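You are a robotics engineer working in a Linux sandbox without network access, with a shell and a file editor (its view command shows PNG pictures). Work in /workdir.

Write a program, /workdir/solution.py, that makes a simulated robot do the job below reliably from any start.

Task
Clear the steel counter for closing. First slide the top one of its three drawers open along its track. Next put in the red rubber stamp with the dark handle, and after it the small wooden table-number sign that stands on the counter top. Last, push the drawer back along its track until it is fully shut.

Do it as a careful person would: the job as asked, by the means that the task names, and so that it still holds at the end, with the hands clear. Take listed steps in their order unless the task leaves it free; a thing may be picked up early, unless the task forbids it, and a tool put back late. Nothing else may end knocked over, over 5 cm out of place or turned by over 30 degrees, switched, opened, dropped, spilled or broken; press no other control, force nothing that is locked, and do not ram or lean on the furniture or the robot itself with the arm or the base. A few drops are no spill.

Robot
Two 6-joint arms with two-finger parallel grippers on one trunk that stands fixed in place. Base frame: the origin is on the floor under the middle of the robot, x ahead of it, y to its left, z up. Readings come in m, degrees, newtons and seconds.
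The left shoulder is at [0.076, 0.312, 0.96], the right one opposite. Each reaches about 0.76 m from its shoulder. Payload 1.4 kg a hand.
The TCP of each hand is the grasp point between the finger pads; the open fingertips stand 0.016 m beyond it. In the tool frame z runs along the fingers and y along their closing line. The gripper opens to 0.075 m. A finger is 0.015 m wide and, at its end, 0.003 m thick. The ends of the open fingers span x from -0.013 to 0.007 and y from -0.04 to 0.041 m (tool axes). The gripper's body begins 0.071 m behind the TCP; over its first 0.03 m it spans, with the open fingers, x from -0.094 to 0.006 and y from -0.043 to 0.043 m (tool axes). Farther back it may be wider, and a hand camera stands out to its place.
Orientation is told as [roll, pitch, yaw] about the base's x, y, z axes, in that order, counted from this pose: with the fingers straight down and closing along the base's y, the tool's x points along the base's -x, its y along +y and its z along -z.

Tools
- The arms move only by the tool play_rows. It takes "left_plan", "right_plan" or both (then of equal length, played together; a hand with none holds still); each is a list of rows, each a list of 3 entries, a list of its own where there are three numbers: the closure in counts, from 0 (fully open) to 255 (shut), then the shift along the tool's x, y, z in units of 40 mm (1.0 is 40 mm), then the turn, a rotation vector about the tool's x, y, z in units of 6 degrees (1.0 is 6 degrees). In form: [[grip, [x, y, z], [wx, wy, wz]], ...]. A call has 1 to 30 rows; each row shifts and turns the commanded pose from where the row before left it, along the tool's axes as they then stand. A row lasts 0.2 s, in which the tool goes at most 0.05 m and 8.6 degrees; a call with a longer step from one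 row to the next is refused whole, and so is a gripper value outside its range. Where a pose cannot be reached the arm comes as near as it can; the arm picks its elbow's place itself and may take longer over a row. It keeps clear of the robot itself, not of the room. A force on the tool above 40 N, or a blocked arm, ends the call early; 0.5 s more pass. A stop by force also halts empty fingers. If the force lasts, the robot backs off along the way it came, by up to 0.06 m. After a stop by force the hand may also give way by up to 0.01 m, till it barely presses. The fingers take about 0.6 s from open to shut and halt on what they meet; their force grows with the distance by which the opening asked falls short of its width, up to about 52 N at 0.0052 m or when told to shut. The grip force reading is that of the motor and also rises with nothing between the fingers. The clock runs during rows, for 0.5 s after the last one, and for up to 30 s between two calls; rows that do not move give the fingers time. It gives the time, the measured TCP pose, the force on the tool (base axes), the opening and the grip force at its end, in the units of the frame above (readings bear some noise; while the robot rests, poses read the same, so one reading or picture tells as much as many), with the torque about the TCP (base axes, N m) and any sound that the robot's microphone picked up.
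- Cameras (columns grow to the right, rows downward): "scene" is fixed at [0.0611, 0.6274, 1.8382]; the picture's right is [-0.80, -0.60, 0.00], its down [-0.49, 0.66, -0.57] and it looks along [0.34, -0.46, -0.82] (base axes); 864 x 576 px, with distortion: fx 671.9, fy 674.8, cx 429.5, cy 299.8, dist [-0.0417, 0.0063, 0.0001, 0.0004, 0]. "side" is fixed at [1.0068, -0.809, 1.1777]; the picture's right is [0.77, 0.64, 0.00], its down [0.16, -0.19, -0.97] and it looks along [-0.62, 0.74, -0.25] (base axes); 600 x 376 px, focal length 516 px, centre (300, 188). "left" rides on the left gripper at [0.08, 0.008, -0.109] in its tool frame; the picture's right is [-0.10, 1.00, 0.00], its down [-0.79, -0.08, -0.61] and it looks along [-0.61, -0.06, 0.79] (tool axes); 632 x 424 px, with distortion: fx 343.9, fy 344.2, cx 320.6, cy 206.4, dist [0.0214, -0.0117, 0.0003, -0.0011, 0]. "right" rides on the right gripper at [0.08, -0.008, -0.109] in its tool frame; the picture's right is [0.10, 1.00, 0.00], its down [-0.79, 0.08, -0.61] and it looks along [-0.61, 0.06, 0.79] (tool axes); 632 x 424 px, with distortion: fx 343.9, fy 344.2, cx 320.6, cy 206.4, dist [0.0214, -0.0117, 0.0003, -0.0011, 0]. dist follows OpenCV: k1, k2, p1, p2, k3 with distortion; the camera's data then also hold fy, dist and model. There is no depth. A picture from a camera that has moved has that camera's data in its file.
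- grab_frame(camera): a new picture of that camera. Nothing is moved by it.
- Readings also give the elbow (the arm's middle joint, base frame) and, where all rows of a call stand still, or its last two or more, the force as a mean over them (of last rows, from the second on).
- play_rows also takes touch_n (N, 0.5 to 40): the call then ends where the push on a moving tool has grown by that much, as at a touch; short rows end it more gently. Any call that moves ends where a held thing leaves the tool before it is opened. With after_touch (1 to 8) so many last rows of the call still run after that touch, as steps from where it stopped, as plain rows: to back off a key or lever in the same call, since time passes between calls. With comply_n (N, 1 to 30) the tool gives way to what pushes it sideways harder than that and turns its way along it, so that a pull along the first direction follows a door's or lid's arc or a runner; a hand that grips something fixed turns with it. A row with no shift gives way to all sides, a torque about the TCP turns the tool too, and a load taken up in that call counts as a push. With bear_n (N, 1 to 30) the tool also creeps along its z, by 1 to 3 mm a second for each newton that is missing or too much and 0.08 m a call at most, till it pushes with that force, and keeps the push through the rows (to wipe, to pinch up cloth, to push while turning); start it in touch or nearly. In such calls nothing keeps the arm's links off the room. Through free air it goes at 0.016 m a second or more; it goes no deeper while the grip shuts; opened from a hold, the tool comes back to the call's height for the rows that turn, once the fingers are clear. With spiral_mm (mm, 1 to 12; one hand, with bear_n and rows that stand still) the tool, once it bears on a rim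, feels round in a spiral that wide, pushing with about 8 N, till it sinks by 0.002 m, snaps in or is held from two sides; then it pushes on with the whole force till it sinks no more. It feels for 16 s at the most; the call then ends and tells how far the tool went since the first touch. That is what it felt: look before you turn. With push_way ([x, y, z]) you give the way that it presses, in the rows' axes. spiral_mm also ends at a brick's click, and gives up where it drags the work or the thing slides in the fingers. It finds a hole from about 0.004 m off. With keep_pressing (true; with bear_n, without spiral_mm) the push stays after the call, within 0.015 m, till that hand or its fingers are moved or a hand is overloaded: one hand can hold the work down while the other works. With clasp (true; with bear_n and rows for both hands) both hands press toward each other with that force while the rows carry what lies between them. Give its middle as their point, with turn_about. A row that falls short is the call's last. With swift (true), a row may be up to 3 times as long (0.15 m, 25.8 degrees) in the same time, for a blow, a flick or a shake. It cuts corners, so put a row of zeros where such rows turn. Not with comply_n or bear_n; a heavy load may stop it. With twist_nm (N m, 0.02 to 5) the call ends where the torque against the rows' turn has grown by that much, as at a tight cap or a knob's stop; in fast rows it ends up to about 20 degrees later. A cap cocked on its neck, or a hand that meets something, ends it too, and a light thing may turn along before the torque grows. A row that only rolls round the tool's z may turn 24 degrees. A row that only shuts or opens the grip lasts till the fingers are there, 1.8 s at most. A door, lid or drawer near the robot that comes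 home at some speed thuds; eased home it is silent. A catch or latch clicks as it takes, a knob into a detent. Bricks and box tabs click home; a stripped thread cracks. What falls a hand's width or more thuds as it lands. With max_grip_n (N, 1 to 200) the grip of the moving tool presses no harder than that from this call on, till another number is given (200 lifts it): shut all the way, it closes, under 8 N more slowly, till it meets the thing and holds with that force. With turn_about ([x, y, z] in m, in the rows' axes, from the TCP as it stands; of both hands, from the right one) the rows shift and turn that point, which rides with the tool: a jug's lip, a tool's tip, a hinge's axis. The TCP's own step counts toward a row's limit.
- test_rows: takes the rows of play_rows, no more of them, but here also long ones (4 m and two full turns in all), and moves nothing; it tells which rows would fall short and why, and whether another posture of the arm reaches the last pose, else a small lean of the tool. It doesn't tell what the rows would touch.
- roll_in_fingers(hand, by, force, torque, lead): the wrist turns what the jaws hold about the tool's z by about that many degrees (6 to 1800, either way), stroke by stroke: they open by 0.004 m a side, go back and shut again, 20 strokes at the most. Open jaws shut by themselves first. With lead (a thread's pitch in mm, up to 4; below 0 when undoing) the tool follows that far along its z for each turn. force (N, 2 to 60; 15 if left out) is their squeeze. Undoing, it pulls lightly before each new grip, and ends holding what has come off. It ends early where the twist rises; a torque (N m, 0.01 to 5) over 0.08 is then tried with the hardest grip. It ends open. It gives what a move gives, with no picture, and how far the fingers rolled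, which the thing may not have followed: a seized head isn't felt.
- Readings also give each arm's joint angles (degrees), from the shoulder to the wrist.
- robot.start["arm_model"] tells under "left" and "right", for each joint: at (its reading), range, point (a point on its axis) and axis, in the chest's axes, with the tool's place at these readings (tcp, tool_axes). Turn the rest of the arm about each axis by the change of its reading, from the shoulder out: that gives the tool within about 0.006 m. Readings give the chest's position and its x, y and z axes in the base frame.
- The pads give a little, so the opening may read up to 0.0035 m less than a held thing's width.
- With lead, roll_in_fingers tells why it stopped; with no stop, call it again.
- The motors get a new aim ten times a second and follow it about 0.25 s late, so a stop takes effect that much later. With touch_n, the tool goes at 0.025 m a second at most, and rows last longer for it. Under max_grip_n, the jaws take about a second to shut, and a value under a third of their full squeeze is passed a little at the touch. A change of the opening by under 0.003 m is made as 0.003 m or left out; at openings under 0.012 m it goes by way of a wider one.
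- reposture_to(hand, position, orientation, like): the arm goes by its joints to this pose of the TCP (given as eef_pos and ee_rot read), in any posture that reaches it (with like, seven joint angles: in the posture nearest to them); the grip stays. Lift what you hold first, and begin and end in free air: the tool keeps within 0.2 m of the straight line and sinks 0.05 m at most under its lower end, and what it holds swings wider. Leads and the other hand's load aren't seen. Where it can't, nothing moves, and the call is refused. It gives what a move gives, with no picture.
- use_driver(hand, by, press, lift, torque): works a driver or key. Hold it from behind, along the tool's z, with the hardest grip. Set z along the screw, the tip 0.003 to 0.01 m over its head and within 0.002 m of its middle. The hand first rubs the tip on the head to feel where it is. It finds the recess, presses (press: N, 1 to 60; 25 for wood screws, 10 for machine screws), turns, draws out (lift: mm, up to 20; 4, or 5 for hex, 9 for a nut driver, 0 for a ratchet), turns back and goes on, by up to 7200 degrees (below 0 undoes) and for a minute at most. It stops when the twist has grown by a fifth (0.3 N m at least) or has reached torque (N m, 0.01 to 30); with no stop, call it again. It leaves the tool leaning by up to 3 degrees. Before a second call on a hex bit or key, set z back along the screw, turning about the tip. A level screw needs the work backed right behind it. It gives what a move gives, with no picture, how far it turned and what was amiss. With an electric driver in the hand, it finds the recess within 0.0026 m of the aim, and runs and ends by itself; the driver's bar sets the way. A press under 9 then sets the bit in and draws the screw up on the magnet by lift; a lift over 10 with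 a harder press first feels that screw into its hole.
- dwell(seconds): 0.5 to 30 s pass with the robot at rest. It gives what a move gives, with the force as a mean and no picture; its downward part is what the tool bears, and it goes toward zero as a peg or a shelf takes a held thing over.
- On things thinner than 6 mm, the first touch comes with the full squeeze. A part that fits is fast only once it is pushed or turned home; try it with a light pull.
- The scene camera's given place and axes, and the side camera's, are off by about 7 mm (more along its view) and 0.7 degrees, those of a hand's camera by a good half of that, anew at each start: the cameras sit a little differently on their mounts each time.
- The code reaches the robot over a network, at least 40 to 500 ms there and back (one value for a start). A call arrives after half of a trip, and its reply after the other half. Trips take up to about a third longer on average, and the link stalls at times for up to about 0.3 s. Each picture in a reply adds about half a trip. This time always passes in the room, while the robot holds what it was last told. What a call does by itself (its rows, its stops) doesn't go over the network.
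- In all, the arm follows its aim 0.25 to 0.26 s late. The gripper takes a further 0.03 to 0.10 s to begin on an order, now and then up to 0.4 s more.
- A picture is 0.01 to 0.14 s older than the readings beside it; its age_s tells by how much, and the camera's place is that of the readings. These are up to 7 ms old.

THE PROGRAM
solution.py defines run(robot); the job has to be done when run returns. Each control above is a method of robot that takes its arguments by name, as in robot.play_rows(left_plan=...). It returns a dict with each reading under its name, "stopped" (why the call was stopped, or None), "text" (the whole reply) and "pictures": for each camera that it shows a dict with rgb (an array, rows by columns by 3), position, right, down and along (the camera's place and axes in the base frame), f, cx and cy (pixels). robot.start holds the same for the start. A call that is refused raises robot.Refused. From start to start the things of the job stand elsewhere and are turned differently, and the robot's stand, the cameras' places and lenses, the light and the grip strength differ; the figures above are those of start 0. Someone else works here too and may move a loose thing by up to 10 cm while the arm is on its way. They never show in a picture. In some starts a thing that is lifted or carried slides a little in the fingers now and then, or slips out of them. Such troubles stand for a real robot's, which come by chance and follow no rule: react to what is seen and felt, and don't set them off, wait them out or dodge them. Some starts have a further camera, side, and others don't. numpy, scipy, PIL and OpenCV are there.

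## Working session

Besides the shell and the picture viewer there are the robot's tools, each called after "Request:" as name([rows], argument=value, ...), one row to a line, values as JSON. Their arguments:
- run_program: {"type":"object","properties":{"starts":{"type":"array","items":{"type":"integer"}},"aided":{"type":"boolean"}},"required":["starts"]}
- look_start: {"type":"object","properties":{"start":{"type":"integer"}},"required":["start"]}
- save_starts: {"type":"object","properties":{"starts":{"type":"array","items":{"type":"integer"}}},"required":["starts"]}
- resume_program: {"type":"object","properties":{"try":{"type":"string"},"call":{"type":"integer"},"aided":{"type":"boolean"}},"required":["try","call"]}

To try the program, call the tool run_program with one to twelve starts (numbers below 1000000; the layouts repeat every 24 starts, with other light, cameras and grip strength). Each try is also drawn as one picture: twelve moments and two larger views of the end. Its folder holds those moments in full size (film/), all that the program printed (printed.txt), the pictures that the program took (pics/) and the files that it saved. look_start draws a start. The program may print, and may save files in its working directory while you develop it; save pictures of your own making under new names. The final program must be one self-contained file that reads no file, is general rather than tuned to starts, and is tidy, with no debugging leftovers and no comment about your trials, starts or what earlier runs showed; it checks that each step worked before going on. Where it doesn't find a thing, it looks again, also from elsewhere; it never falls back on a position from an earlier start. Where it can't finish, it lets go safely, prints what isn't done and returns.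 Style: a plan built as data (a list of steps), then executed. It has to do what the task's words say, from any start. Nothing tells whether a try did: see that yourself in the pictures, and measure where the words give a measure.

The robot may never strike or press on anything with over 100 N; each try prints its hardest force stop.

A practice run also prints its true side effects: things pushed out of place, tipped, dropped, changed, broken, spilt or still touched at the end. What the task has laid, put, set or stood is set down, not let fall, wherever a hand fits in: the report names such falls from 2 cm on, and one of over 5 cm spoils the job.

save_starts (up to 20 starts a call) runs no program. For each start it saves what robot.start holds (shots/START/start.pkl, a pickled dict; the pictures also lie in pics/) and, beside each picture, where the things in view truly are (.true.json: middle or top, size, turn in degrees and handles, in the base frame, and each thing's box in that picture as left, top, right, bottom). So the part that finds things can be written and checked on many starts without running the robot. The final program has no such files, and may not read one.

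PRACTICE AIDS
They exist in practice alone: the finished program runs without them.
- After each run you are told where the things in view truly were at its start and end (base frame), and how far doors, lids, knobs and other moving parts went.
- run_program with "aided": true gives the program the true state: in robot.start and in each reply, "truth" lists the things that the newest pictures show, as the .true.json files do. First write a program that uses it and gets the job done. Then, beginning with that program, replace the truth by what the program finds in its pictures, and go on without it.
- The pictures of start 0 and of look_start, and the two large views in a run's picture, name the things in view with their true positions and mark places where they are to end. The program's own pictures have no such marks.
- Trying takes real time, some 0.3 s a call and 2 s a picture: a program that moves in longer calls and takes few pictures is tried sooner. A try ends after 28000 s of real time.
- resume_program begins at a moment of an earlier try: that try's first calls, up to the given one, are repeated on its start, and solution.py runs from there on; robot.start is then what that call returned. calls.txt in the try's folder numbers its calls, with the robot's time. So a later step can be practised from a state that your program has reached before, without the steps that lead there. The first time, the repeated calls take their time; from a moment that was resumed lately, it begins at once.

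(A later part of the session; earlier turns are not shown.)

```bash
cd /workdir && cat src/c_arm.py src/d_counter.py
```

```text
# ---------------------------------------------------------------- arm kinematics and paths

FULL_OPENING = 0.075
MARGIN = np.radians(4)  # the least room that a planned pose leaves to a joint's end


def beads(a, b, radius, count):
    return np.c_[np.linspace(a, b, count), np.full(count, radius)]


PLATE = Box([-0.09, -0.45, 0.79], [0.161, 0.45, 0.85])
TRUNK = [PLATE, Box([-0.09, -0.09, 0], [0.09, 0.09, 0.8]), Box([-0.09, -0.04, 0.8], [0.0, 0.04, 1.8]),
         Box([-1, -1, 0], [-0.15, 1, 2])]  # the last one is the unseen room behind the robot
UPPER_ARM = np.vstack([beads([0, 0, 0.03], [0, 0, 0.21], 0.042, 5), [[0, 0, 0.264, 0.055]]])
FOREARM = np.vstack([beads([0, 0, 0.06], [0.2, 0, 0.06], 0.036, 6), [[0.245, 0, 0.06, 0.042]]])
WRIST = np.array([[0.04, 0, 0.04, 0.03], [0.074, 0, 0.045, 0.036], [0.074, 0, 0.07, 0.036]])
PALM = np.vstack([
    beads([-0.044, 0, -0.17], [-0.044, 0, -0.115], 0.032, 3),
    np.c_[grid([-0.078, -0.044, -0.01], [-0.03, 0, 0.03], [-0.083]), np.full(9, 0.02)],
    beads([0.0, 0, -0.14], [0.06, 0, -0.128], 0.012, 4), [[0.088, 0, -0.12, 0.024]]])
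FINGER = np.array([  # y counts from the pad
    [0.002, 0.001, 0.012, 0.005], [-0.007, 0.001, 0.012, 0.005], [0.001, 0.002, 0.0, 0.006],
    [-0.011, 0.002, 0.0, 0.006], [0.0, 0.004, -0.015, 0.007], [-0.02, 0.004, -0.015, 0.007],
    [-0.002, 0.007, -0.033, 0.01], [-0.03, 0.007, -0.033, 0.01], [-0.004, 0.011, -0.058, 0.014],
    [-0.03, 0.011, -0.058, 0.014], [-0.055, 0.011, -0.058, 0.014], [-0.085, 0.013, -0.066, 0.014]])


def hand_spheres(opening):
    finger = FINGER + [0, opening / 2, 0, 0]
    return np.vstack([PALM, finger, finger * [1, -1, 1, 1]])


class Kinematics:
    """Closed-form kinematics of one arm: a yaw, three pitches, a side swing and a roll.

    An error is [six joint offsets, a shift]; the offsets leave the grasp point true at HOME.
    """

    AHEAD = np.array([[0.0, 0, 1], [0, 1, 0], [-1, 0, 0]])
    HOME = np.radians([0, 27, 3, 60, 0, 0])
    EXACT = np.zeros(9)

    def __init__(self, model, chest):
        joints = [0, 1, 3, 4, 5, 6]
        point, axis = np.array(model["point"])[joints], np.array(model["axis"])[joints]
        centre = point[4] + axis[4] * ((point[5] - point[4]) @ axis[4])
        self.base = np.r_[point[0, :2], point[1, 2]] + chest
        self.offset = norm((point[1] - point[0])[:2])
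        self.upper, self.fore = norm(point[2] - point[1]), norm(point[3] - point[2])
        self.wrist = norm(centre - point[3])
        self.grasp = np.array(model["tool_axes"]) @ (model["tcp"] - centre)
        turn = np.arccos(unit(point[2] - point[1]) @ unit(point[3] - point[2]))
        self.square = turn - np.radians(model["at"][3] - 90)  # the elbow's turn where it reads 90
        self.limits = np.radians(np.array(model["range"])[joints] - [[0], [0], [90], [0], [90], [0]])
        self.limits[0] = np.radians([-140, 140])
        self.limits[2, 0] = np.radians(12) - self.square  # clear of the stretched elbow
        self.error = self.EXACT

    def chain(self, q, base):
        upper = pose(rot(2, q[..., 0]), base) @ pose(rot(1, q[..., 1]), [self.offset, 0, 0])
        fore = upper @ pose(rot(1, q[..., 2]), [0, 0, self.upper])
        wrist = fore @ pose(rot(1, q[..., 3]), rot(1, self.square) @ UP * self.fore)
        hand = wrist @ pose(rot(2, q[..., 4]) @ rot(0, q[..., 5]) @ self.AHEAD, [self.wrist, 0, 0])
        return upper, fore, wrist, hand @ pose(p=self.grasp)

    def foot(self, error):
        true, read = (self.chain(self.HOME + e[..., :6], self.base)[3] for e in (error, self.EXACT))
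        return self.base + (read - true)[..., :3, 3] + error[..., 6:9]

    def links(self, q, error=None):
        """Frames of the upper arm, forearm, wrist and tool at the motors' angles."""
        error = self.error if error is None else error
        return self.chain(q + error[..., :6], self.foot(error))

    def tool(self, q, error=None):
        return self.links(q, error)[3]

    def solve(self, T, error=None):
        """The motors' angles for tool poses."""
        error = self.error if error is None else error
        w = place_of(T, -self.grasp) - self.foot(error)
        yaw = np.arctan2(w[..., 1], w[..., 0])
        M = rot(2, -yaw) @ T[..., :3, :3] @ self.AHEAD.T
        pitch = np.arctan2(-M[..., 2, 0], M[..., 0, 0])
        out = norm(w[..., :2]) - self.offset - self.wrist * np.cos(pitch)
        rise = w[..., 2] + self.wrist * np.sin(pitch)
        a, b, c = self.upper, self.fore, np.hypot(out, rise)
        shoulder = np.arctan2(out, rise) - np.arccos(np.clip((a * a + c * c - b * b) / (2 * a * c), -1, 1))
        elbow = np.arccos(np.clip((c * c - a * a - b * b) / (2 * a * b), -1, 1)) - self.square
        swing, roll = np.arcsin(np.clip(M[..., 1, 0], -1, 1)), np.arctan2(-M[..., 1, 2], M[..., 1, 1])
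        return np.stack([yaw, shoulder, elbow, pitch - shoulder - elbow, swing, roll], -1) - error[:6]

    def room(self, q):
        """The least angle that is left to a joint's end."""
        return np.minimum(q - self.limits[:, 0], self.limits[:, 1] - q).min(-1)

    def spheres(self, q, in_hand):
        parts = [UPPER_ARM, FOREARM, WRIST, in_hand]
        centres = np.concatenate([apply(T, s[:, :3]) for T, s in zip(self.links(q), parts)], -2)
        return centres, np.concatenate([s[:, 3] for s in parts])

    def clearance(self, q, in_hand, obstacles):
        """The least distance of the arm from obstacles, the trunk, its own foot and its own yaw axis."""
        centres, radii = self.spheres(q, in_hand)
        gaps = [gap_to(obstacles + TRUNK, centres, radii)]
        outer = len(UPPER_ARM) + len(FOREARM)
        for k in range(4):
            apart = norm(centres[..., outer:, :] - centres[..., k:k + 1, :])
            gaps.append((apart - radii[outer:]).min(-1) - radii[k])
        gaps.append((norm(centres[..., outer:, :] - self.base + 0.06 * UP) - radii[outer:]).min(-1) - 0.06)
        gaps.append(dot(centres[..., outer + 1, :] - self.base, rot(2, q[..., 0])[..., 0]) - 0.06)
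        return np.min(gaps, 0)

    def route(self, start, goal, in_hand, obstacles):
        """Tool poses along a free way between two postures, or None."""
        ends = np.array([start, goal])
        end_gaps = self.clearance(ends, in_hand, obstacles)

        def leg(a, b):
            return np.linspace(a, b, 2 + int(np.abs(b - a).max() / 0.035))

        def is_free(q, wanted):
            from_ends = np.abs(q[:, None] - ends).max(-1)
            needed = np.minimum(wanted, (end_gaps - 0.003 + 0.06 * from_ends).min(-1))
            return self.clearance(q, in_hand, obstacles) >= needed

        for wanted, spread in ((0.035, 0.25), (0.025, 0.45), (0.012, 0.7)):
            nodes = start + RNG.choice([0, 0.3, 0.7, 1], (240, 1)) * (goal - start)
            nodes = nodes + RNG.normal(size=nodes.shape) * RNG.random((240, 1)) * spread * [1, 1, 1, 1.5, 1, 1]
            nodes = np.clip(nodes, self.limits[:, 0] + MARGIN, self.limits[:, 1] - MARGIN)
            nodes = np.vstack([ends, nodes[is_free(nodes, wanted)]])
            cost = norm((nodes[:, None] - nodes) * [1, 1, 1, 0.6, 0.5, 0.3]) + 0.05
            passed = set()
            for _ in range(300):
                total, after = dijkstra(cost, indices=1, return_predecessors=True)
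                if np.isinf(total[0]):
                    break
                chain = [0]
                while chain[-1] != 1:
                    chain.append(after[chain[-1]])
                for a, b in zip(chain, chain[1:]):
                    if (a, b) not in passed and not is_free(leg(nodes[a], nodes[b]), wanted).all():
                        cost[a, b] = cost[b, a] = np.inf
                        break
                    passed.add((a, b))
                else:
                    return self.tool(np.vstack([leg(nodes[a], nodes[b]) for a, b in zip(chain, chain[1:])]))
        return None


def between(A, B, shares):
    """Poses on the straight way from A to B."""
    shares = np.asarray(shares, float)[:, None]
    R = A[:3, :3] @ rotm(shares * rotv(A[:3, :3].T @ B[:3, :3]))
    return pose(R, A[:3, 3] + shares * (B[:3, 3] - A[:3, 3]))


def paced(poses, step):
    """One pose a row along a chain of poses, starting and ending gently."""
    poses = np.array(poses)
    moves = inverse(poses[:-1]) @ poses[1:]
    rows = np.maximum(norm(moves[:, :3, 3]) / step, norm(rotv(moves[:, :3, :3])) / min(0.12, 5 * step))
    marks = np.r_[0, np.cumsum(rows + 1e-6)]
    count = int(marks[-1] + 2.2)
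    speeds = np.minimum(1, 0.4 * np.minimum(np.arange(1, count + 1), np.arange(count, 0, -1)))
    at = np.interp(np.cumsum(speeds) / speeds.sum() * marks[-1], marks, np.arange(len(poses)))
    index = np.minimum(at.astype(int), len(poses) - 2)
    return np.array([between(poses[k], poses[k + 1], [s - k])[0] for k, s in zip(index, at)])


# ---------------------------------------------------------------- the counter
# Its frame: on the floor under the middle of the shut top handle, with u along the front, to the
# right of one who faces it, and v into the counter. The drawer's frame slides out with the drawer.

TOP, UNDERSIDE = 0.88, 0.849
END, EDGE, FRONT, BACK, LENGTH = -0.2355, 0.0165, 0.031, 0.715, 1.6
HALF_FRONT, PANEL, PANEL_TOP = 0.222, 0.016, 0.846
BAR_Z, BAR_HALF, BAR_WIDTH = 0.795, 0.08, 0.011
FLOOR, RIM, HALF_INSIDE, HALF_OUTSIDE, INSIDE_V, TRAVEL = 0.713, 0.827, 0.187, 0.1985, (0.0625, 0.61), 0.46
GAPS_Z, DOORS_U, LOWER_BARS_Z = (0.687, 0.456), (0.225, 0.535, 0.844), (0.635, 0.405)
OUTWARD = np.array([0.0, -1.0, 0.0])


def drawer_frame(counter, slid):
    return counter @ pose(p=np.multiply.outer(slid, OUTWARD))


def counter_boxes(counter):
    return [Box([END, EDGE, UNDERSIDE], [LENGTH, BACK, TOP], counter),
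            Box([-HALF_FRONT, FRONT, 0], [LENGTH, BACK, FLOOR - 0.02], counter),
            Box([-HALF_FRONT, FRONT, 0], [-HALF_OUTSIDE, BACK, TOP], counter),
            Box([HALF_OUTSIDE, FRONT, 0], [LENGTH, BACK, TOP], counter)]


def drawer_boxes(drawer):
    return [Box([-HALF_FRONT, FRONT, GAPS_Z[0]], [HALF_FRONT, FRONT + PANEL, PANEL_TOP], drawer),
            Box([-HALF_OUTSIDE, FRONT, 0.7], [HALF_OUTSIDE, INSIDE_V[0], RIM], drawer),
            Box([-HALF_OUTSIDE, FRONT, 0.7], [-HALF_INSIDE, INSIDE_V[1], RIM], drawer),
            Box([HALF_INSIDE, FRONT, 0.7], [HALF_OUTSIDE, INSIDE_V[1], RIM], drawer),
            Box([-HALF_INSIDE, FRONT, 0.69], [HALF_INSIDE, INSIDE_V[1], FLOOR], drawer)]


def handle_box(drawer):
    return Box([-0.088, -0.006, BAR_Z - 0.006], [0.088, FRONT, BAR_Z + 0.006], drawer)


def other_handles(counter):
    return [Box([-0.09, -0.006, 0.3], [0.09, FRONT, 0.642], counter),
            Box([0.32, -0.006, 0.77], [LENGTH, FRONT, 0.81], counter)]


def free_travel(counter, gap):
    """How far the drawer can come out and still keep a gap to the robot's trunk."""
    slid = np.arange(0, TRAVEL, 0.002)
    front = np.linspace([-HALF_FRONT, FRONT, 0.82], [HALF_FRONT, FRONT, 0.82], 16)
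    near = gap_to([PLATE], apply(drawer_frame(counter, slid), [*front, BAR_Z * UP])) < gap
    return slid[np.argmax(near)] if near.any() else TRAVEL


@dataclass
class Edge:
    """A straight feature: an edge, a gap or a rod, seen only from the side that it faces."""
    start: tuple
    end: tuple
    half_width: float = 0.0
    faces: tuple = None
    slides: bool = False


def counter_edges(slid):
    def bar(z, slides):
        ends = [(side * BAR_HALF, 0.01, z) for side in (-1, 1)]
        rods = [((0.01 - BAR_HALF, 0, z), (BAR_HALF - 0.01, 0, z))] + [(e, (e[0], FRONT, z)) for e in ends]
        return [Edge(a, b, BAR_WIDTH / 2, None if slides and is_open else OUTWARD, slides) for a, b in rods]

    is_open = slid > 0.03
    edges = [Edge((END, v, TOP), (0.9, v, TOP)) for v in (EDGE, BACK)]
    edges += [Edge((END, EDGE, TOP), (END, BACK, TOP)),
              Edge((END, EDGE, UNDERSIDE), (0.9, EDGE, UNDERSIDE), faces=OUTWARD),
              Edge((-HALF_FRONT, FRONT, 0.2), (-HALF_FRONT, FRONT, GAPS_Z[0]), faces=OUTWARD)]
    edges += [Edge((-HALF_FRONT, FRONT, z), (HALF_FRONT, FRONT, z), 0.0015, OUTWARD) for z in GAPS_Z]
    edges += [Edge((u, FRONT, 0.2), (u, FRONT, 0.84), 0.0015, OUTWARD) for u in DOORS_U]
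    edges += bar(BAR_Z, True) + [edge for z in LOWER_BARS_Z for edge in bar(z, False)]
    if is_open:
        edges += [Edge((-HALF_FRONT, v, z), (HALF_FRONT, v, z), faces=faces, slides=True) for v, z, faces in (
            (FRONT, PANEL_TOP, None), (FRONT + PANEL, PANEL_TOP, UP), (FRONT, GAPS_Z[0] + 0.0015, OUTWARD))]
        for s in (-1, 1):
            edges += [Edge((s * HALF_FRONT, FRONT, 0.69), (s * HALF_FRONT, FRONT, PANEL_TOP), 0, OUTWARD, True),
                      Edge((s * HALF_OUTSIDE, INSIDE_V[0], RIM), (s * HALF_OUTSIDE, slid, RIM), 0, UP, True)]
    return edges
```

```bash
cd /workdir && cat src/e_lines.py src/f_things.py
```

```text
# ---------------------------------------------------------------- fitting known edges

def sample_edges(view, frame, slid, edges, solids, border):
    """Points on the edges that a camera can see, as rows of [point, direction, half width, slides, weight]."""
    eye, rows = place_of(inverse(frame), view.eye), []
    for edge in edges:
        points = line_points(edge.start, edge.end, 0.002)
        out = points + edge.slides * slid * OUTWARD
        pixels, depth = view.project(apply(frame, out))
        shown = (depth > 0.03) & (np.abs(pixels - view.centre) < view.centre + border).all(1)
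        if edge.faces is not None:
            shown &= unit(eye - out) @ edge.faces > 0.2
        for solid in solids:
            shown &= solid.entry(eye, out, 0.002) > 1
        run = np.cumsum(np.r_[0, norm(np.diff(pixels, axis=0))] * shown) // 8
        points = points[shown & np.r_[False, np.diff(run) > 0]]
        rest = [*unit(np.subtract(edge.end, edge.start)), edge.half_width, edge.slides, 1 / (1 + len(points) / 4)]
        rows.append(np.c_[points, np.tile(rest, (len(points), 1))])
    return np.vstack(rows)


def fit_edges(view, frames, edges, solids, mean, cov):
    """Updates a Gaussian estimate by the edges in a picture; also tells how well they match.

    frames(x) gives the edges' frame and how far the sliding ones are out.
    """
    def placed(x, dots):
        frame, slid = frames(x)
        points = dots[:, :3] + np.multiply.outer(slid, dots[:, 7:8] * OUTWARD)
        return apply(frame, points), turned(frame, dots[:, 3:6])

    def evidence(x, dots, blur):
        points, directions = placed(x, dots)
        aside = dots[:, 6:7] * unit(np.cross(points - view.eye, directions)) * np.resize([1, -1], len(dots))[:, None]
        return view.lines_at(points + aside, directions, blur).mean(-1)

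    def sensitivity(x, dots):
        pixels = view.project(placed(x + np.vstack([0 * x, 1e-3 * root.T]), dots)[0])[0]
        return pixels[0], (pixels[1:] - pixels[0]) / 1e-3

    root = np.linalg.cholesky(cov + 1e-12 * np.eye(len(cov)))
    dots = sample_edges(view, *frames(mean), edges, solids, 30)
    if len(dots) < 25:
        return mean, cov, 0.0
    modes, spread, _ = np.linalg.svd(sensitivity(mean, dots)[1].reshape(len(mean), -1), full_matrices=False)
    modes, spread = modes[:, :7].T, spread[:7] / np.sqrt(len(dots))
    pool = RNG.normal(size=(2400 if spread[0] > 6 else 400, len(spread))) * 1.2
    for blur in (6, 2.5, 1):
        if blur == 1 or blur < 1.2 * spread[0]:
            pool, _ = climb(lambda z: evidence(mean + z @ modes @ root.T, dots, blur) - 0.002 * dot(z, z),
                            pool, np.minimum(1.5 * blur / spread, 0.7), rounds=7)
    z = pool[0] @ modes
    dots = sample_edges(view, *frames(mean + root @ z), edges, solids, 0)
    dots = dots[view.shows(placed(mean + root @ z, dots)[0])]
    if len(dots) < 20:
        return mean, cov, 0.0
    for reach in (4, 3, 2.5):
        points, directions = placed(mean + root @ z, dots)
        pixels, change = sensitivity(mean + root @ z, dots)
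        found, across, good = view.snap(points, directions, dots[:, 6], reach)
        miss, J = dot(found - pixels, across), dot(change, across)
        noise = np.hypot(0.5, (0.0006 + 0.1 * dots[:, 6]) * view.focal[0] / norm(points - view.eye))
        weight = good * dots[:, 8] / noise ** 2 / (1 + (miss / (0.4 * reach)) ** 2) ** 2
        information = J * weight @ J.T + np.eye(len(z))
        z = z + np.linalg.solve(information, J * weight @ miss - z)
    quality = evidence(mean + root @ z, dots, 1) - 0.001 * max(0, z @ z - 16)
    return mean + root @ z, root @ np.linalg.solve(information, root.T), quality


def finger_edges(name, opening):
    """Edges of a hand that show in its own camera, in the tool's frame."""
    outline = [(0.0065, 0.0025, 0.016), (0.008, 0.0075, -0.016), (0.009, 0.0235, -0.0565)]
    lines = np.array([*zip(outline, outline[1:]), ((-0.0077, 0, 0.0108), (-0.0436, 0, -0.0412)),
                      ((0.0075, 0, 0.0065), (0.009, 0.0016, -0.0505))]) + [0, opening / 2, 0]
    rack = np.array([[0.0096, opening / 2 - 0.008, -0.0657], [0.0096, opening / 2 - 0.032, -0.0657]])
    return [Edge(*line) for line in (*lines, *lines * [1, -1, 1], rack * [1, 1 if name == "left" else -1, 1])]


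def hide_own_hand(view, tool, opening):
    finger = np.array([[0.008, 0, 0.017], [0.008, 0.004, 0.017], [-0.006, 0, 0.017], [0.01, 0.025, -0.056],
                       [0.01, 0.025, -0.08], [0.01, 0, -0.08], [-0.075, 0, -0.08]]) + [0, opening / 2, 0]
    for part in (finger, finger * [1, -1, 1], grid([-0.09, 0.011], [-0.06, 0.06], [-0.063, -0.1])):
        view.hide_hull(apply(tool, part), 4)


def fit_mount(view, tool, name, opening):
    """Where a hand's camera truly sits in the tool's frame, judged by its fingers, and how surely."""
    def frames(x):
        return nudge(x, view.eye) @ tool, np.zeros(x.shape[:-1])
    x, _, quality = fit_edges(view, frames, finger_edges(name, opening), [], np.zeros(6), np.eye(6) * 0.0035 ** 2)
    return inverse(frames(x)[0]) @ view.pose, quality


class Belief:
    """One Gaussian estimate of the counter's place, the drawer's travel and the errors of arms and cameras."""

    SLID = 3
    ERRORS = {"left": slice(4, 16), "right": slice(16, 28), "scene": slice(28, 34), "side": slice(34, 40)}
    OFFSETS = np.radians([0.5, 0.4, 0.4, 2.8, 2.4, 2.6])
    PLAY = np.repeat([0.0025, 0.006], 3)  # shift of a hand and turn of its camera; both change with posture
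    MOUNT = np.repeat([0.005, 0.008], 3)
    GOOD = 0.19  # the least quality of a fit that is believed

    def __init__(self, place):
        self.mean = np.r_[place, np.zeros(37)]
        hand = np.r_[self.OFFSETS, self.PLAY]
        self.cov = np.diag(np.r_[0.025, 0.025, 0.04, 0.0005, hand, hand, self.MOUNT, self.MOUNT] ** 2)

    @property
    def counter(self):
        return level_pose(self.mean)

    @property
    def slid(self):
        return self.mean[self.SLID]

    @property
    def drawer(self):
        return drawer_frame(self.counter, self.slid)

    def set_slid(self, slid, spread):
        self.mean[self.SLID] = slid
        self.cov[self.SLID] = self.cov[:, self.SLID] = 0
        self.cov[self.SLID, self.SLID] = spread ** 2

    def forget_play(self, name, share):
        play = np.r_[self.ERRORS[name]][6:]
        self.mean[play] *= 1 - share
        self.cov[play] *= 1 - share
        self.cov[:, play] *= 1 - share
        self.cov[play, play] += self.PLAY ** 2 * (1 - (1 - share) ** 2)

    def update(self, name, view, camera):
        """Learns from a picture; camera(errors) gives the true pose of its camera. Tells the fit's quality."""
        def frames(x):
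            return view.pose @ inverse(camera(x[..., self.ERRORS[name]])) @ level_pose(x), x[..., self.SLID]
        solids = counter_boxes(np.eye(4)) + drawer_boxes(drawer_frame(np.eye(4), self.slid))
        mean, cov, quality = fit_edges(view, frames, counter_edges(self.slid), solids, self.mean, self.cov)
        if quality > self.GOOD:
            self.mean, self.cov = mean, cov
        view.pose = camera(self.mean[self.ERRORS[name]])
        return quality


def counter_candidates(views):
    """Places [x, y, yaw] within the robot's reach where the shut counter would match the pictures."""
    edges = [e for e in counter_edges(0) if norm(np.subtract(e.end, e.start)) > 0.1]
    lines = [line_points(e.start, e.end, 0.07 if e.faces is not None else 0.04) for e in edges]
    points = np.vstack(lines)
    owners = [e for e, line in zip(edges, lines) for _ in line]
    directions = unit([np.subtract(e.end, e.start) for e in owners])
    on_front = np.array([e.faces is not None for e in owners])
    brink = line_points([END, EDGE, TOP], [0.7, EDGE, TOP], 0.05)

    def score(x, blur):
        frame, total = level_pose(x), 0
        for view in views:
            facing = place_of(inverse(frame), view.eye)[:, 1:2] < -0.1
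            found = view.lines_at(apply(frame, points), turned(frame, directions), blur) - View.UNSEEN
            beyond, within = (view.grain_at(apply(frame, brink + out * OUTWARD)) for out in (0.018, -0.018))
            total = total + (found * (facing | ~on_front)).mean(1) + 0.12 * (beyond * ~facing - within).mean(1)
        return total

    places = grid(np.arange(0.3, 0.8, 0.022), np.arange(-0.5, 0.5, 0.022), np.radians(np.arange(-135, 136, 3.5)))
    places = places[place_of(inverse(level_pose(places)), np.zeros(3))[:, 1] < 0.15]  # the robot isn't behind it
    rough = distinct(places, in_parts(lambda x: score(x, 7), places), [0.05, 0.05, 0.1], 30)
    fine = [climb(lambda x: score(x, 3), start, [0.015, 0.015, 0.03], rounds=6, keep=6) for start in rough]
    return distinct(np.array([f[0][0] for f in fine]), np.array([f[1][0] for f in fine]), [0.04, 0.04, 0.08], 5)


# ---------------------------------------------------------------- the things
# A thing's frame: in the middle of its sole, with x along its long side and z up.

def block(x, y, low, high):
    return grid([-x / 2, x / 2], [-y / 2, y / 2], [low, high])


def lathed(sides, *rings):
    angles = np.arange(sides) * 2 * np.pi / sides
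    return np.array([[r * np.cos(a), r * np.sin(a), z] for r, z in rings for a in angles])


class Shape:
    """A thing made of convex parts, each red or not."""

    def __init__(self, *parts):
        self.vertices = np.vstack([np.zeros(3), *(vertices for vertices, _ in parts)])
        self.middle = (self.vertices.min(0) + self.vertices.max(0)) / 2
        self.corners = [(vertices.min(0), vertices.max(0)) for vertices, _ in parts]
        self.is_red = np.array([red for _, red in parts])
        self.planes, rows = [], []
        for part, (vertices, _) in enumerate(parts):
            hull = ConvexHull(vertices)
            self.planes.append(np.unique(hull.equations.round(5), axis=0).T)
            for a, others in enumerate(hull.neighbors):
                for b in others[others > a]:
                    normals = hull.equations[[a, b], :3]
                    ends = vertices[np.intersect1d(hull.simplices[a], hull.simplices[b])]
                    if normals[0] @ normals[1] < 0.999:
                        points = line_points(*ends, 0.007)
                        run = unit(np.cross(*normals)) * norm(ends[1] - ends[0]) / len(points)
                        rows += [np.r_[point, run, normals.ravel(), part] for point in points]
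        self.points, self.runs, *self.normals, part = np.split(np.array(rows), [3, 6, 9, 12], 1)
        self.part = part[:, 0].astype(int)
        self.skin = np.vstack([self.vertices[:17], self.points[::5]])

    def outline(self, eyes):
        """The edge points on the outline from each eye: eye's index, point's index, sense of rotation."""
        first, second = (eyes @ n.T > dot(n, self.points) for n in self.normals)
        which, index = np.nonzero(first != second)
        free = np.ones(len(which), bool)
        for part, planes in enumerate(self.planes):
            start, end = (eyes @ planes[:3] + planes[3])[which], (self.points @ planes[:3] + planes[3])[index]
            at = start / (start - end + 1e-9)
            enter, leave = np.where(start > end, at, 0).max(1), np.where(start < end, at, np.inf).min(1)
            is_backdrop = (enter > 1) & (self.is_red[self.part[index]] != self.is_red[part])
            free &= (self.part[index] == part) | (enter > leave) | is_backdrop
        return which[free], index[free], np.where(first[which, index], 1.0, -1.0)[free]

    def match(self, view, poses, blur):
        """How well its outline lies on the picture at each pose, from 0 to 1; blur is in metres."""
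        which, index, sense = self.outline(place_of(inverse(poses), view.eye))
        R = poses[which, :3, :3]
        points = np.einsum("nij,nj->ni", R, self.points[index]) + poses[which, :3, 3]
        pixels, depth = view.project(points)
        run = view.project(points + np.einsum("nij,nj->ni", R, self.runs[index]))[0] - pixels
        along = unit(run) * sense[:, None]
        inward = along[:, ::-1] * [1, -1]
        row, col, seen = view.cells(pixels)
        red, light = (m[row, col] for m in view.slope_map(blur * view.focal[0] / max(np.median(depth), 0.05)))
        redder, step = dot(red, inward), np.abs(dot(light, inward)) - np.abs(dot(light, along))
        dark = np.maximum(0.75 * step - 0.25 * dot(light, inward), -redder) - 0.5 * np.maximum(redder, 0)
        evidence = np.where(self.is_red[self.part[index]], 0.65 * redder + 0.35 * step, 0.8 * dark)
        evidence = np.where(seen & (depth > 0.02), evidence, 0.15)
        length = norm(run)
        return np.bincount(which, evidence * length, len(poses)) / (np.bincount(which, length, len(poses)) + 1e-9)

    def resting(self, R):
        """The pose in which it rests on a level through the origin, its middle above that."""
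        return pose(R, -(R @ self.middle) * [1, 1, 0] - (self.vertices @ R[2]).min() * UP)

    def fit(self, view, poses, seeds, steps, spreads):
        """The best of the poses(x), held toward x = 0 by the spreads, and its match."""
        for blur in (0.004, 0.002, 0.0008):
            def score(x):
                return self.match(view, poses(x), blur) - 0.004 * dot(x / spreads, x / spreads)
            seeds, value = climb(score, seeds, np.array(steps) * blur, rounds=5, keep=10)
        return poses(seeds[:1])[0], value[0]


def red_patches(view, z, is_possible):
    """For each reddish patch of the picture that may be a thing on a level, points on that level."""
    smooth = cv2.GaussianBlur(view.red, (0, 0), 1.2)
    size = int(0.09 * view.focal[0] / max(view.eye[2] - z, 0.15)) | 1
    excess = cv2.morphologyEx(smooth, cv2.MORPH_TOPHAT, np.ones((size, size), np.uint8))
    floor = np.maximum(0.12, 0.4 * cv2.dilate(excess, np.ones((size // 2, size // 2), np.uint8)))
    rows, cols = np.nonzero((excess > floor) & ~view.hidden)
    if not len(rows):
        return []
    points = view.on_level(np.c_[cols, rows], z + RNG.uniform(0.005, 0.04, len(rows)))
    possible = is_possible(points)
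    mask = np.zeros(excess.shape, np.uint8)
    mask[rows[possible], cols[possible]] = 1
    labels = cv2.connectedComponents(mask)[1][rows, cols]
    area = (norm(points - view.eye) / view.focal[0]) ** 2 * possible
    weight = np.bincount(labels, area * np.minimum(excess[rows, cols], 0.6))
    return [points[labels == k] for k in np.argsort(-weight)[:5] if weight[k] > 2e-5]


def search(view, shape, rests, z, patches):
    """The best pose of a thing on a level at each patch, with its match."""
    found = []
    for patch in patches:
        for rest in rests:
            def poses(x):
                return level_pose(x, z + x[:, 3]) @ rest
            near = patch[RNG.integers(len(patch), size=400), :2] + RNG.normal(size=(400, 2)) * 0.008
            seeds = np.c_[near, RNG.uniform(0, 2 * np.pi, 400), np.zeros(400)]
            found.append(shape.fit(view, poses, seeds, [2, 2, 80, 0.7], [np.inf, np.inf, np.inf, 0.003]))
    return found


@dataclass
class Hold:
    """Where the jaws can take a thing, along which of its axes, and how far askew."""
    point: tuple
    axes: tuple
    width: float
    leeway: float
    merit: float = 1.0  # the best grade that it can get

    def opening(self, spare):
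        return min(FULL_OPENING, self.width + spare)


@dataclass(eq=False)
class Thing:
    """A loose thing; its pose and the level that it rests on are known once it has been seen."""
    name: str
    shape: Shape
    holds: list
    lying: list  # the turns [about x, about y], in degrees, in which it lies when tipped over
    pose: np.ndarray = None
    level: float = None
    last_level: float = None
    may_lie: bool = False

    @property
    def centre(self):
        return place_of(self.pose, self.shape.middle)

    def rests(self):
        turns = np.radians([(0, 0), *self.lying * self.may_lie])
        return [self.shape.resting(rot(0, x) @ rot(1, y)) for x, y in turns]

    def solids(self):
        return [Box(low, high, self.pose) for low, high in self.shape.corners]


def make_stamp():
    shape = Shape((block(0.047, 0.027, 0.0035, 0.021), True),
                  (lathed(6, (0.0075, 0.021), (0.007, 0.044)), False),
                  (lathed(10, (0.007, 0.044), (0.0153, 0.058), (0.0112, 0.072)), False))
    holds = [Hold((0, 0, 0.058), (1, 1, 0), 0.03, 0.35), Hold((0, 0, 0.012), (0, 1, 0), 0.027, 0.35, 0.45),
             Hold((0, 0, 0.012), (1, 0, 0), 0.047, 0.3, 0.4)]
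    return Thing("stamp", shape, holds, [(88, 0), (0, 90), (0, 102)])


def make_sign():
    shape = Shape((block(0.0635, 0.05, 0, 0.007), True), (block(0.059, 0.0125, 0.007, 0.083), True))
    holds = [Hold((0, 0, 0.062), (0, 1, 0), 0.0125, 0.6), Hold((0, 0, 0.056), (1, 0, 0), 0.059, 0.25, 0.45),
             Hold((0, 0, 0.035), (1, 0, 0), 0.059, 0.25, 0.35)]
    return Thing("sign", shape, holds, [(104, 0), (0, 91.7)])
```

```bash
cd /workdir && cat src/g_contents.py src/h_hand.py src/j_room.py
```

```text
# ---------------------------------------------------------------- what lies in the drawer

CELL = 0.0025
PLAN_U, PLAN_V = np.arange(-HALF_INSIDE, HALF_INSIDE, CELL), np.arange(*INSIDE_V, CELL)
ROLL_TOP, ROLL_RADIUS, PEN_TOP = 0.775, 0.028, 0.723


def disc(radius):
    return cv2.getStructuringElement(cv2.MORPH_ELLIPSE, (2 * round(radius / CELL) + 1,) * 2)


def tinted(plan):
    """By how much small patches of a plan stand out."""
    return cv2.morphologyEx(plan, cv2.MORPH_TOPHAT, disc(0.015))


class Heap:
    """A solid that covers some cells of the drawer's floor plan up to one height."""

    def __init__(self, taken, top, drawer):
        self.into, self.top = inverse(drawer @ pose(p=[PLAN_U[0], PLAN_V[0], 0])), top
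        outside, inside = (cv2.distanceTransform(np.uint8(m), cv2.DIST_L2, 5) for m in (~taken, taken))
        self.aside = np.minimum(outside - inside, 400) * CELL

    def distance(self, points):
        local = apply(self.into, points)
        cells = np.rint(local[..., :2] / CELL).astype(int)
        near = np.clip(cells, 0, np.array(self.aside.shape) - 1)
        beyond = norm(cells - near) * CELL
        aside, above = self.aside[near[..., 0], near[..., 1]], local[..., 2] - self.top
        aside = np.where(beyond > 0, np.maximum(aside, 0) + beyond, aside)
        return np.hypot(np.maximum(aside, 0), np.maximum(above, 0)) + np.minimum(np.maximum(aside, above), 0)


class Contents:
    """The drawer's floor plan: till rolls, pens, and what no picture has shown yet."""

    def __init__(self):
        self.cores, self.blue, self.top_seen, self.floor_seen = np.zeros((4, len(PLAN_U), len(PLAN_V)), bool)

    @staticmethod
    def level(view, image, z, drawer, screens):
        """An image as it falls on a level of the drawer, and where that level is seen."""
        points = apply(drawer, grid(PLAN_U, PLAN_V, [z]))
        seen = view.shows(points) & (unit(view.eye - points)[:, 2] > 0.5)
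        seen &= np.all([solid.entry(view.eye, points) > 1 for solid in screens], 0)
        pixels = np.float32(view.project(points)[0]).reshape(len(PLAN_U), -1, 2)
        return cv2.remap(cv2.GaussianBlur(image, (0, 0), 0.8), pixels, None, cv2.INTER_LINEAR), \
            seen.reshape(len(PLAN_U), -1)

    def learn(self, view, drawer, screens):
        """A roll shows as a dark core in an even disc, a pen by its blue ends."""
        light, seen = self.level(view, view.light, ROLL_TOP, drawer, screens)
        core, near, far = (np.array([np.roll(light, np.rint(spoke[:2] / CELL).astype(int), (0, 1))
                                     for spoke in lathed(16, (radius, 0))]) for radius in (0.003, 0.012, 0.02))
        dip = np.quantile(np.minimum(near, far) - core, 0.1, 0) - 2 * np.median(np.abs(far - near), 0)
        tint = np.maximum(*(tinted(self.level(view, image, ROLL_TOP, drawer, screens)[0])
                            for image in (view.blue, view.red)))
        seen = cv2.erode(np.uint8(seen), disc(0.012)) > 0
        self.cores |= (dip > 0.2) & (tint < 0.15) & seen
        self.top_seen |= seen
        blue, seen = self.level(view, view.blue, PEN_TOP - 0.003, drawer, screens)
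        self.blue |= cv2.morphologyEx(np.uint8(seen & (tinted(blue) > 0.25)), cv2.MORPH_OPEN, np.ones((3, 3), np.uint8)) > 0
        self.floor_seen |= seen

    def pens(self, drawer):
        between_ends = np.ones((round(0.08 / CELL) | 1, round(0.03 / CELL) | 1), np.uint8)
        padded = cv2.morphologyEx(np.pad(np.uint8(self.blue), 20), cv2.MORPH_CLOSE, between_ends)
        return Heap(padded[20:-20, 20:-20] > 0, PEN_TOP, drawer)

    def heaps(self, drawer):
        rolls = cv2.dilate(np.uint8(self.cores), disc(ROLL_RADIUS - CELL)) > 0
        return [Heap(rolls | ~self.top_seen, ROLL_TOP, drawer), Heap(~self.floor_seen, PEN_TOP + 0.005, drawer),
                self.pens(drawer)]
# ---------------------------------------------------------------- driving a hand

EYE = np.array([0.08, 0.0, -0.109])  # about where a hand's camera sits in the tool's frame
GAZE = unit([-0.36, 0.0, 0.93])  # its line of sight just over the fingertips


class Setback(Exception):
    """A step didn't work out."""


class Hand:
    """One arm. Its poses are true ones, that is, corrected by the estimated error of its readings."""

    def __init__(self, robot, name):
        self.robot, self.name = robot, name
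        self.arm = Kinematics(robot.start["arm_model"][name], robot.start["chest position"])
        self.read(robot.start)
        self.told = self.reading  # the commanded pose, in the robot's own terms
        self.grip = 0
        self.load = np.zeros((0, 4))  # spheres of what it holds, in the tool's frame
        self.way_out = None  # in close quarters: the opening with which it can back out
        self.parked = np.radians([70 if name == "left" else -70, 0, 0, 88, 0, 0])
        self.mounts = []
        self.last_look = self.posture

    def read(self, reply):
        turn = Rotation.from_euler("xyz", reply[self.name + "_ee_rot"], degrees=True).as_matrix()
        self.reading = pose(turn @ np.diag([-1, 1, -1]), reply[self.name + "_eef_pos"])
        self.posture = self.arm.solve(self.reading, Kinematics.EXACT)
        self.opening = reply[self.name + "_opening"]

    @property
    def now(self):
        return self.arm.tool(self.posture)

    @property
    def aim(self):
        return self.arm.tool(self.arm.solve(self.told, Kinematics.EXACT))

    @property
    def lag(self):
        return self.aim[:3, 3] - self.now[:3, 3]

    def shape(self):
        return np.vstack([hand_spheres(self.opening), self.load])

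    def spheres(self):
        return self.arm.spheres(self.posture, self.shape())

    def bounds(self):
        centres, radii = self.spheres()
        return Box((centres - radii[:, None]).min(0), (centres + radii[:, None]).max(0))

    def camera(self, view):
        """Masks the hand in its camera's picture; gives the camera's true pose as a function of the errors."""
        if len(self.mounts) < 5 and self.opening > 0.04:
            self.mounts.append(fit_mount(view, self.reading, self.name, self.opening))
            view.line_maps.clear()
        mount, posture = max(self.mounts, key=lambda m: m[1])[0], self.posture
        hide_own_hand(view, view.pose @ inverse(mount), self.opening)
        return lambda e: self.arm.tool(posture, e[..., :9]) @ mount @ pose(rotm(e[..., 9:]))

    def play(self, poses, **options):
        """Plays one row for each pose; tells why it ended early, or None."""
        poses = self.arm.tool(self.arm.solve(np.array(poses)), Kinematics.EXACT)
        for first in range(0, len(poses), 30):
            chain = np.array([self.told, *poses[first:first + 30]])
            rows = [[self.grip, (m[:3, 3] / 0.04).tolist(), (np.degrees(rotv(m[:3, :3])) / 6).tolist()]
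                    for m in inverse(chain[:-1]) @ chain[1:]]
            reply = self.robot.play_rows(**{self.name + "_plan": rows}, **options)
            self.read(reply)
            self.told = chain[-1]
            if reply["stopped"] or "out of reach" in reply["text"]:
                self.told = self.reading
                return reply["stopped"] or "out of reach"
        return None

    def set_grip(self, opening, **options):
        self.grip = round(255 * (1 - opening / FULL_OPENING))
        self.play([self.aim], **options)

    def line(self, goal, step=0.02, **options):
        """Goes straight to a pose, keeping the offset by which the soft arm trails its aim."""
        aim = pose(self.aim[:3, :3] @ self.now[:3, :3].T @ goal[:3, :3], goal[:3, 3] + self.lag)
        return self.play(paced([self.aim, aim], step), **options)

    def settle(self, goal, within=0.002):
        for _ in range(3):
            why = norm(goal[:3, 3] - self.now[:3, 3]) > within and self.line(goal, 0.01)
            if why:
                return why
        return None

    def reach(self, goal):
        """Goes straight into close quarters, from where it will have to withdraw."""
        self.way_out = self.opening
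        why = self.line(goal, 0.01) or self.settle(goal)
        if why:
            raise Setback(f"the {self.name} hand was stopped: {why}")

    def ease(self, direction):
        """Stops pushing or pulling along a direction."""
        self.play(paced([self.aim, shifted(self.aim, -(self.lag @ direction) * direction)], 0.008))

    def withdraw(self):
        """Lets go and backs straight out of close quarters."""
        opening, self.way_out = self.way_out, None
        if opening:
            self.set_grip(opening)
            self.line(backed(self.now, 0.055), 0.01)

    def travel(self, goal, obstacles, opening=None, may_stop=False):
        """Goes to a pose through free air, and sets the jaws there."""
        way = self.arm.route(self.posture, self.arm.solve(goal), self.shape(), obstacles)
        if way is None:
            raise Setback(f"the {self.name} arm finds no free way")
        why = self.play(paced([self.aim, *way[1:]], 0.018 if len(self.load) else 0.03))
        if why and not may_stop:
            raise Setback(f"the {self.name} arm stopped on its way: {why}")
        if opening and abs(opening - self.opening) > 0.003:
            self.set_grip(opening)
        return why
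# ---------------------------------------------------------------- the room as far as it is known

CLUTTER_TOP = TOP + 0.11  # how high other things may stand on the counter
SURE_MATCH = 0.37  # the least match of an outline that is believed


class Room:
    """What is known of the room, and the looking that keeps it up to date."""

    def __init__(self, robot):
        self.robot = robot
        self.hands = {name: Hand(robot, name) for name in ("left", "right")}
        self.fixed = [name for name in ("scene", "side") if name in robot.start["pictures"]]
        self.things = {thing.name: thing for thing in (make_sign(), make_stamp())}
        self.contents = Contents()
        self.belief = None
        self.transfer = None  # set while a hand holds a thing

    def other(self, hand):
        return next(other for other in self.hands.values() if other is not hand)

    def furniture(self):
        return counter_boxes(self.belief.counter) + drawer_boxes(self.belief.drawer)

    def clutter(self):
        """The counter's top counts as taken, except round the things that are to be cleared from it."""
        counter = self.belief.counter
        places = [place_of(inverse(counter), t.centre) for t in self.things.values() if t.last_level == TOP]
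        u, v, _ = np.max(places, 0) + 0.11 if places else (END, EDGE, 0)
        return [Box([u, EDGE, TOP], [LENGTH, BACK, CLUTTER_TOP], counter),
                Box([END, v, TOP], [LENGTH, BACK, CLUTTER_TOP], counter)]

    def standing(self, but=None):
        return [solid for t in self.things.values() if t.level and t is not but for solid in t.solids()]

    def solids(self, hand, but=None):
        """All that a hand has to keep clear of."""
        counter, drawer = self.belief.counter, self.belief.drawer
        return (self.furniture() + other_handles(counter) + [handle_box(drawer)] + self.clutter()
                + self.standing(but) + self.contents.heaps(drawer) + [self.other(hand).bounds()])

    def take_picture(self, name):
        """A view with the robot masked, and its camera's true pose as a function of the camera's errors."""
        view = View(self.robot.grab_frame(camera=name)["pictures"][name])
        given = view.pose

        def fixed_camera(errors):
            return nudge(errors, given[:3, 3]) @ given

        camera = self.hands[name].camera(view) if name in self.hands else fixed_camera
        if self.belief:
            view.pose = camera(self.belief.mean[Belief.ERRORS[name]])
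        for hand in self.hands.values():
            if hand.name != name:
                view.hide_spheres(*hand.spheres())
        return view, camera

    def look(self, name):
        """Takes a picture and corrects the estimates of the counter, the drawer and the arms by it."""
        if name in self.hands:
            hand = self.hands[name]
            self.belief.forget_play(name, min(1, norm(hand.posture - hand.last_look) / 1.5))
            hand.last_look = hand.posture
        view, camera = self.take_picture(name)
        view.quality = self.belief.update(name, view, camera)
        for hand in self.hands.values():
            hand.arm.error = self.belief.mean[Belief.ERRORS[hand.name]][:9]
        return view

    def survey(self, name):
        """Looks, and notes what the picture shows of the things and of the drawer's contents."""
        view = self.look(name)
        view.things = [thing for thing in self.things.values() if self.spot(view, thing)]
        if view.quality > Belief.GOOD:
            self.contents.learn(view, self.belief.drawer, self.furniture() + self.standing())
        return view

    def ground(self, level):
        """The space in which things on a level may be."""
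        if level == TOP:
            return Box([END, EDGE, TOP], [0.4, 0.55, TOP + 0.1], self.belief.counter)
        return Box([-HALF_INSIDE, INSIDE_V[0], FLOOR], [HALF_INSIDE, INSIDE_V[1], RIM], self.belief.drawer)

    def sightings(self, view, thing, level):
        """Poses of a thing on a level that a picture allows, each with its match."""
        ground, screens = self.ground(level), self.furniture()

        def in_sight(points):
            return view.shows(points) & np.all([s.entry(view.eye, points, 0.003) > 1 for s in screens], 0)

        patches = red_patches(view, level, lambda points: (ground.distance(points) < 0.04) & in_sight(points))
        if thing.level == level and in_sight(thing.centre[None])[0]:
            patches.append(thing.centre[None])
        for T, match in search(view, thing.shape, thing.rests(), level, patches):
            skin, centre = apply(T, thing.shape.skin), place_of(T, thing.shape.middle)
            if in_sight(skin).mean() > 0.6 and ground.distance(centre[None])[0] < 0.005:
                yield T, match + 0.07 * (thing.level == level and norm(centre - thing.centre) < 0.025)

    def spot(self, view, thing):
        """Updates a thing's pose from a picture; tells whether it was seen."""
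        others, found = self.standing(but=thing), []
        for level in [thing.level] if thing.level else [TOP, FLOOR] if thing.may_lie else [TOP]:
            for T, match in self.sightings(view, thing, level) if view.eye[2] > level + 0.06 else []:
                skin = apply(T, thing.shape.skin)
                in_line = np.any([np.isfinite(s.entry(view.eye, skin, -0.004)) for s in others] or [False], 0)
                found.append((match - 0.15 * (np.mean(in_line) > 0.6) - 0.04 * (T[2, 2] < 0.9), level, T))
        match, level, T = max(found, key=lambda f: f[0], default=(0, None, None))
        if match > SURE_MATCH:
            thing.pose, thing.level, thing.last_level = T, level, level
        return match > SURE_MATCH

    def look_at(self, hand, target, side, distance):
        """Surveys a place with a hand's camera from about one side; None where the hand can't get there."""
        solids = self.solids(hand)
        grade, T = plan_look(hand, target, unit(side), distance, solids)
        if grade <= 0:
            return None
        hand.travel(T, solids, FULL_OPENING)
        return self.survey(hand.name)

    def park(self, hand):
        """Takes a hand up and aside, out of the other's way and out of the fixed cameras' sight."""
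        if np.abs(hand.posture - hand.parked).max() > 0.2:
            hand.travel(hand.arm.tool(hand.parked), self.solids(hand), FULL_OPENING)
```

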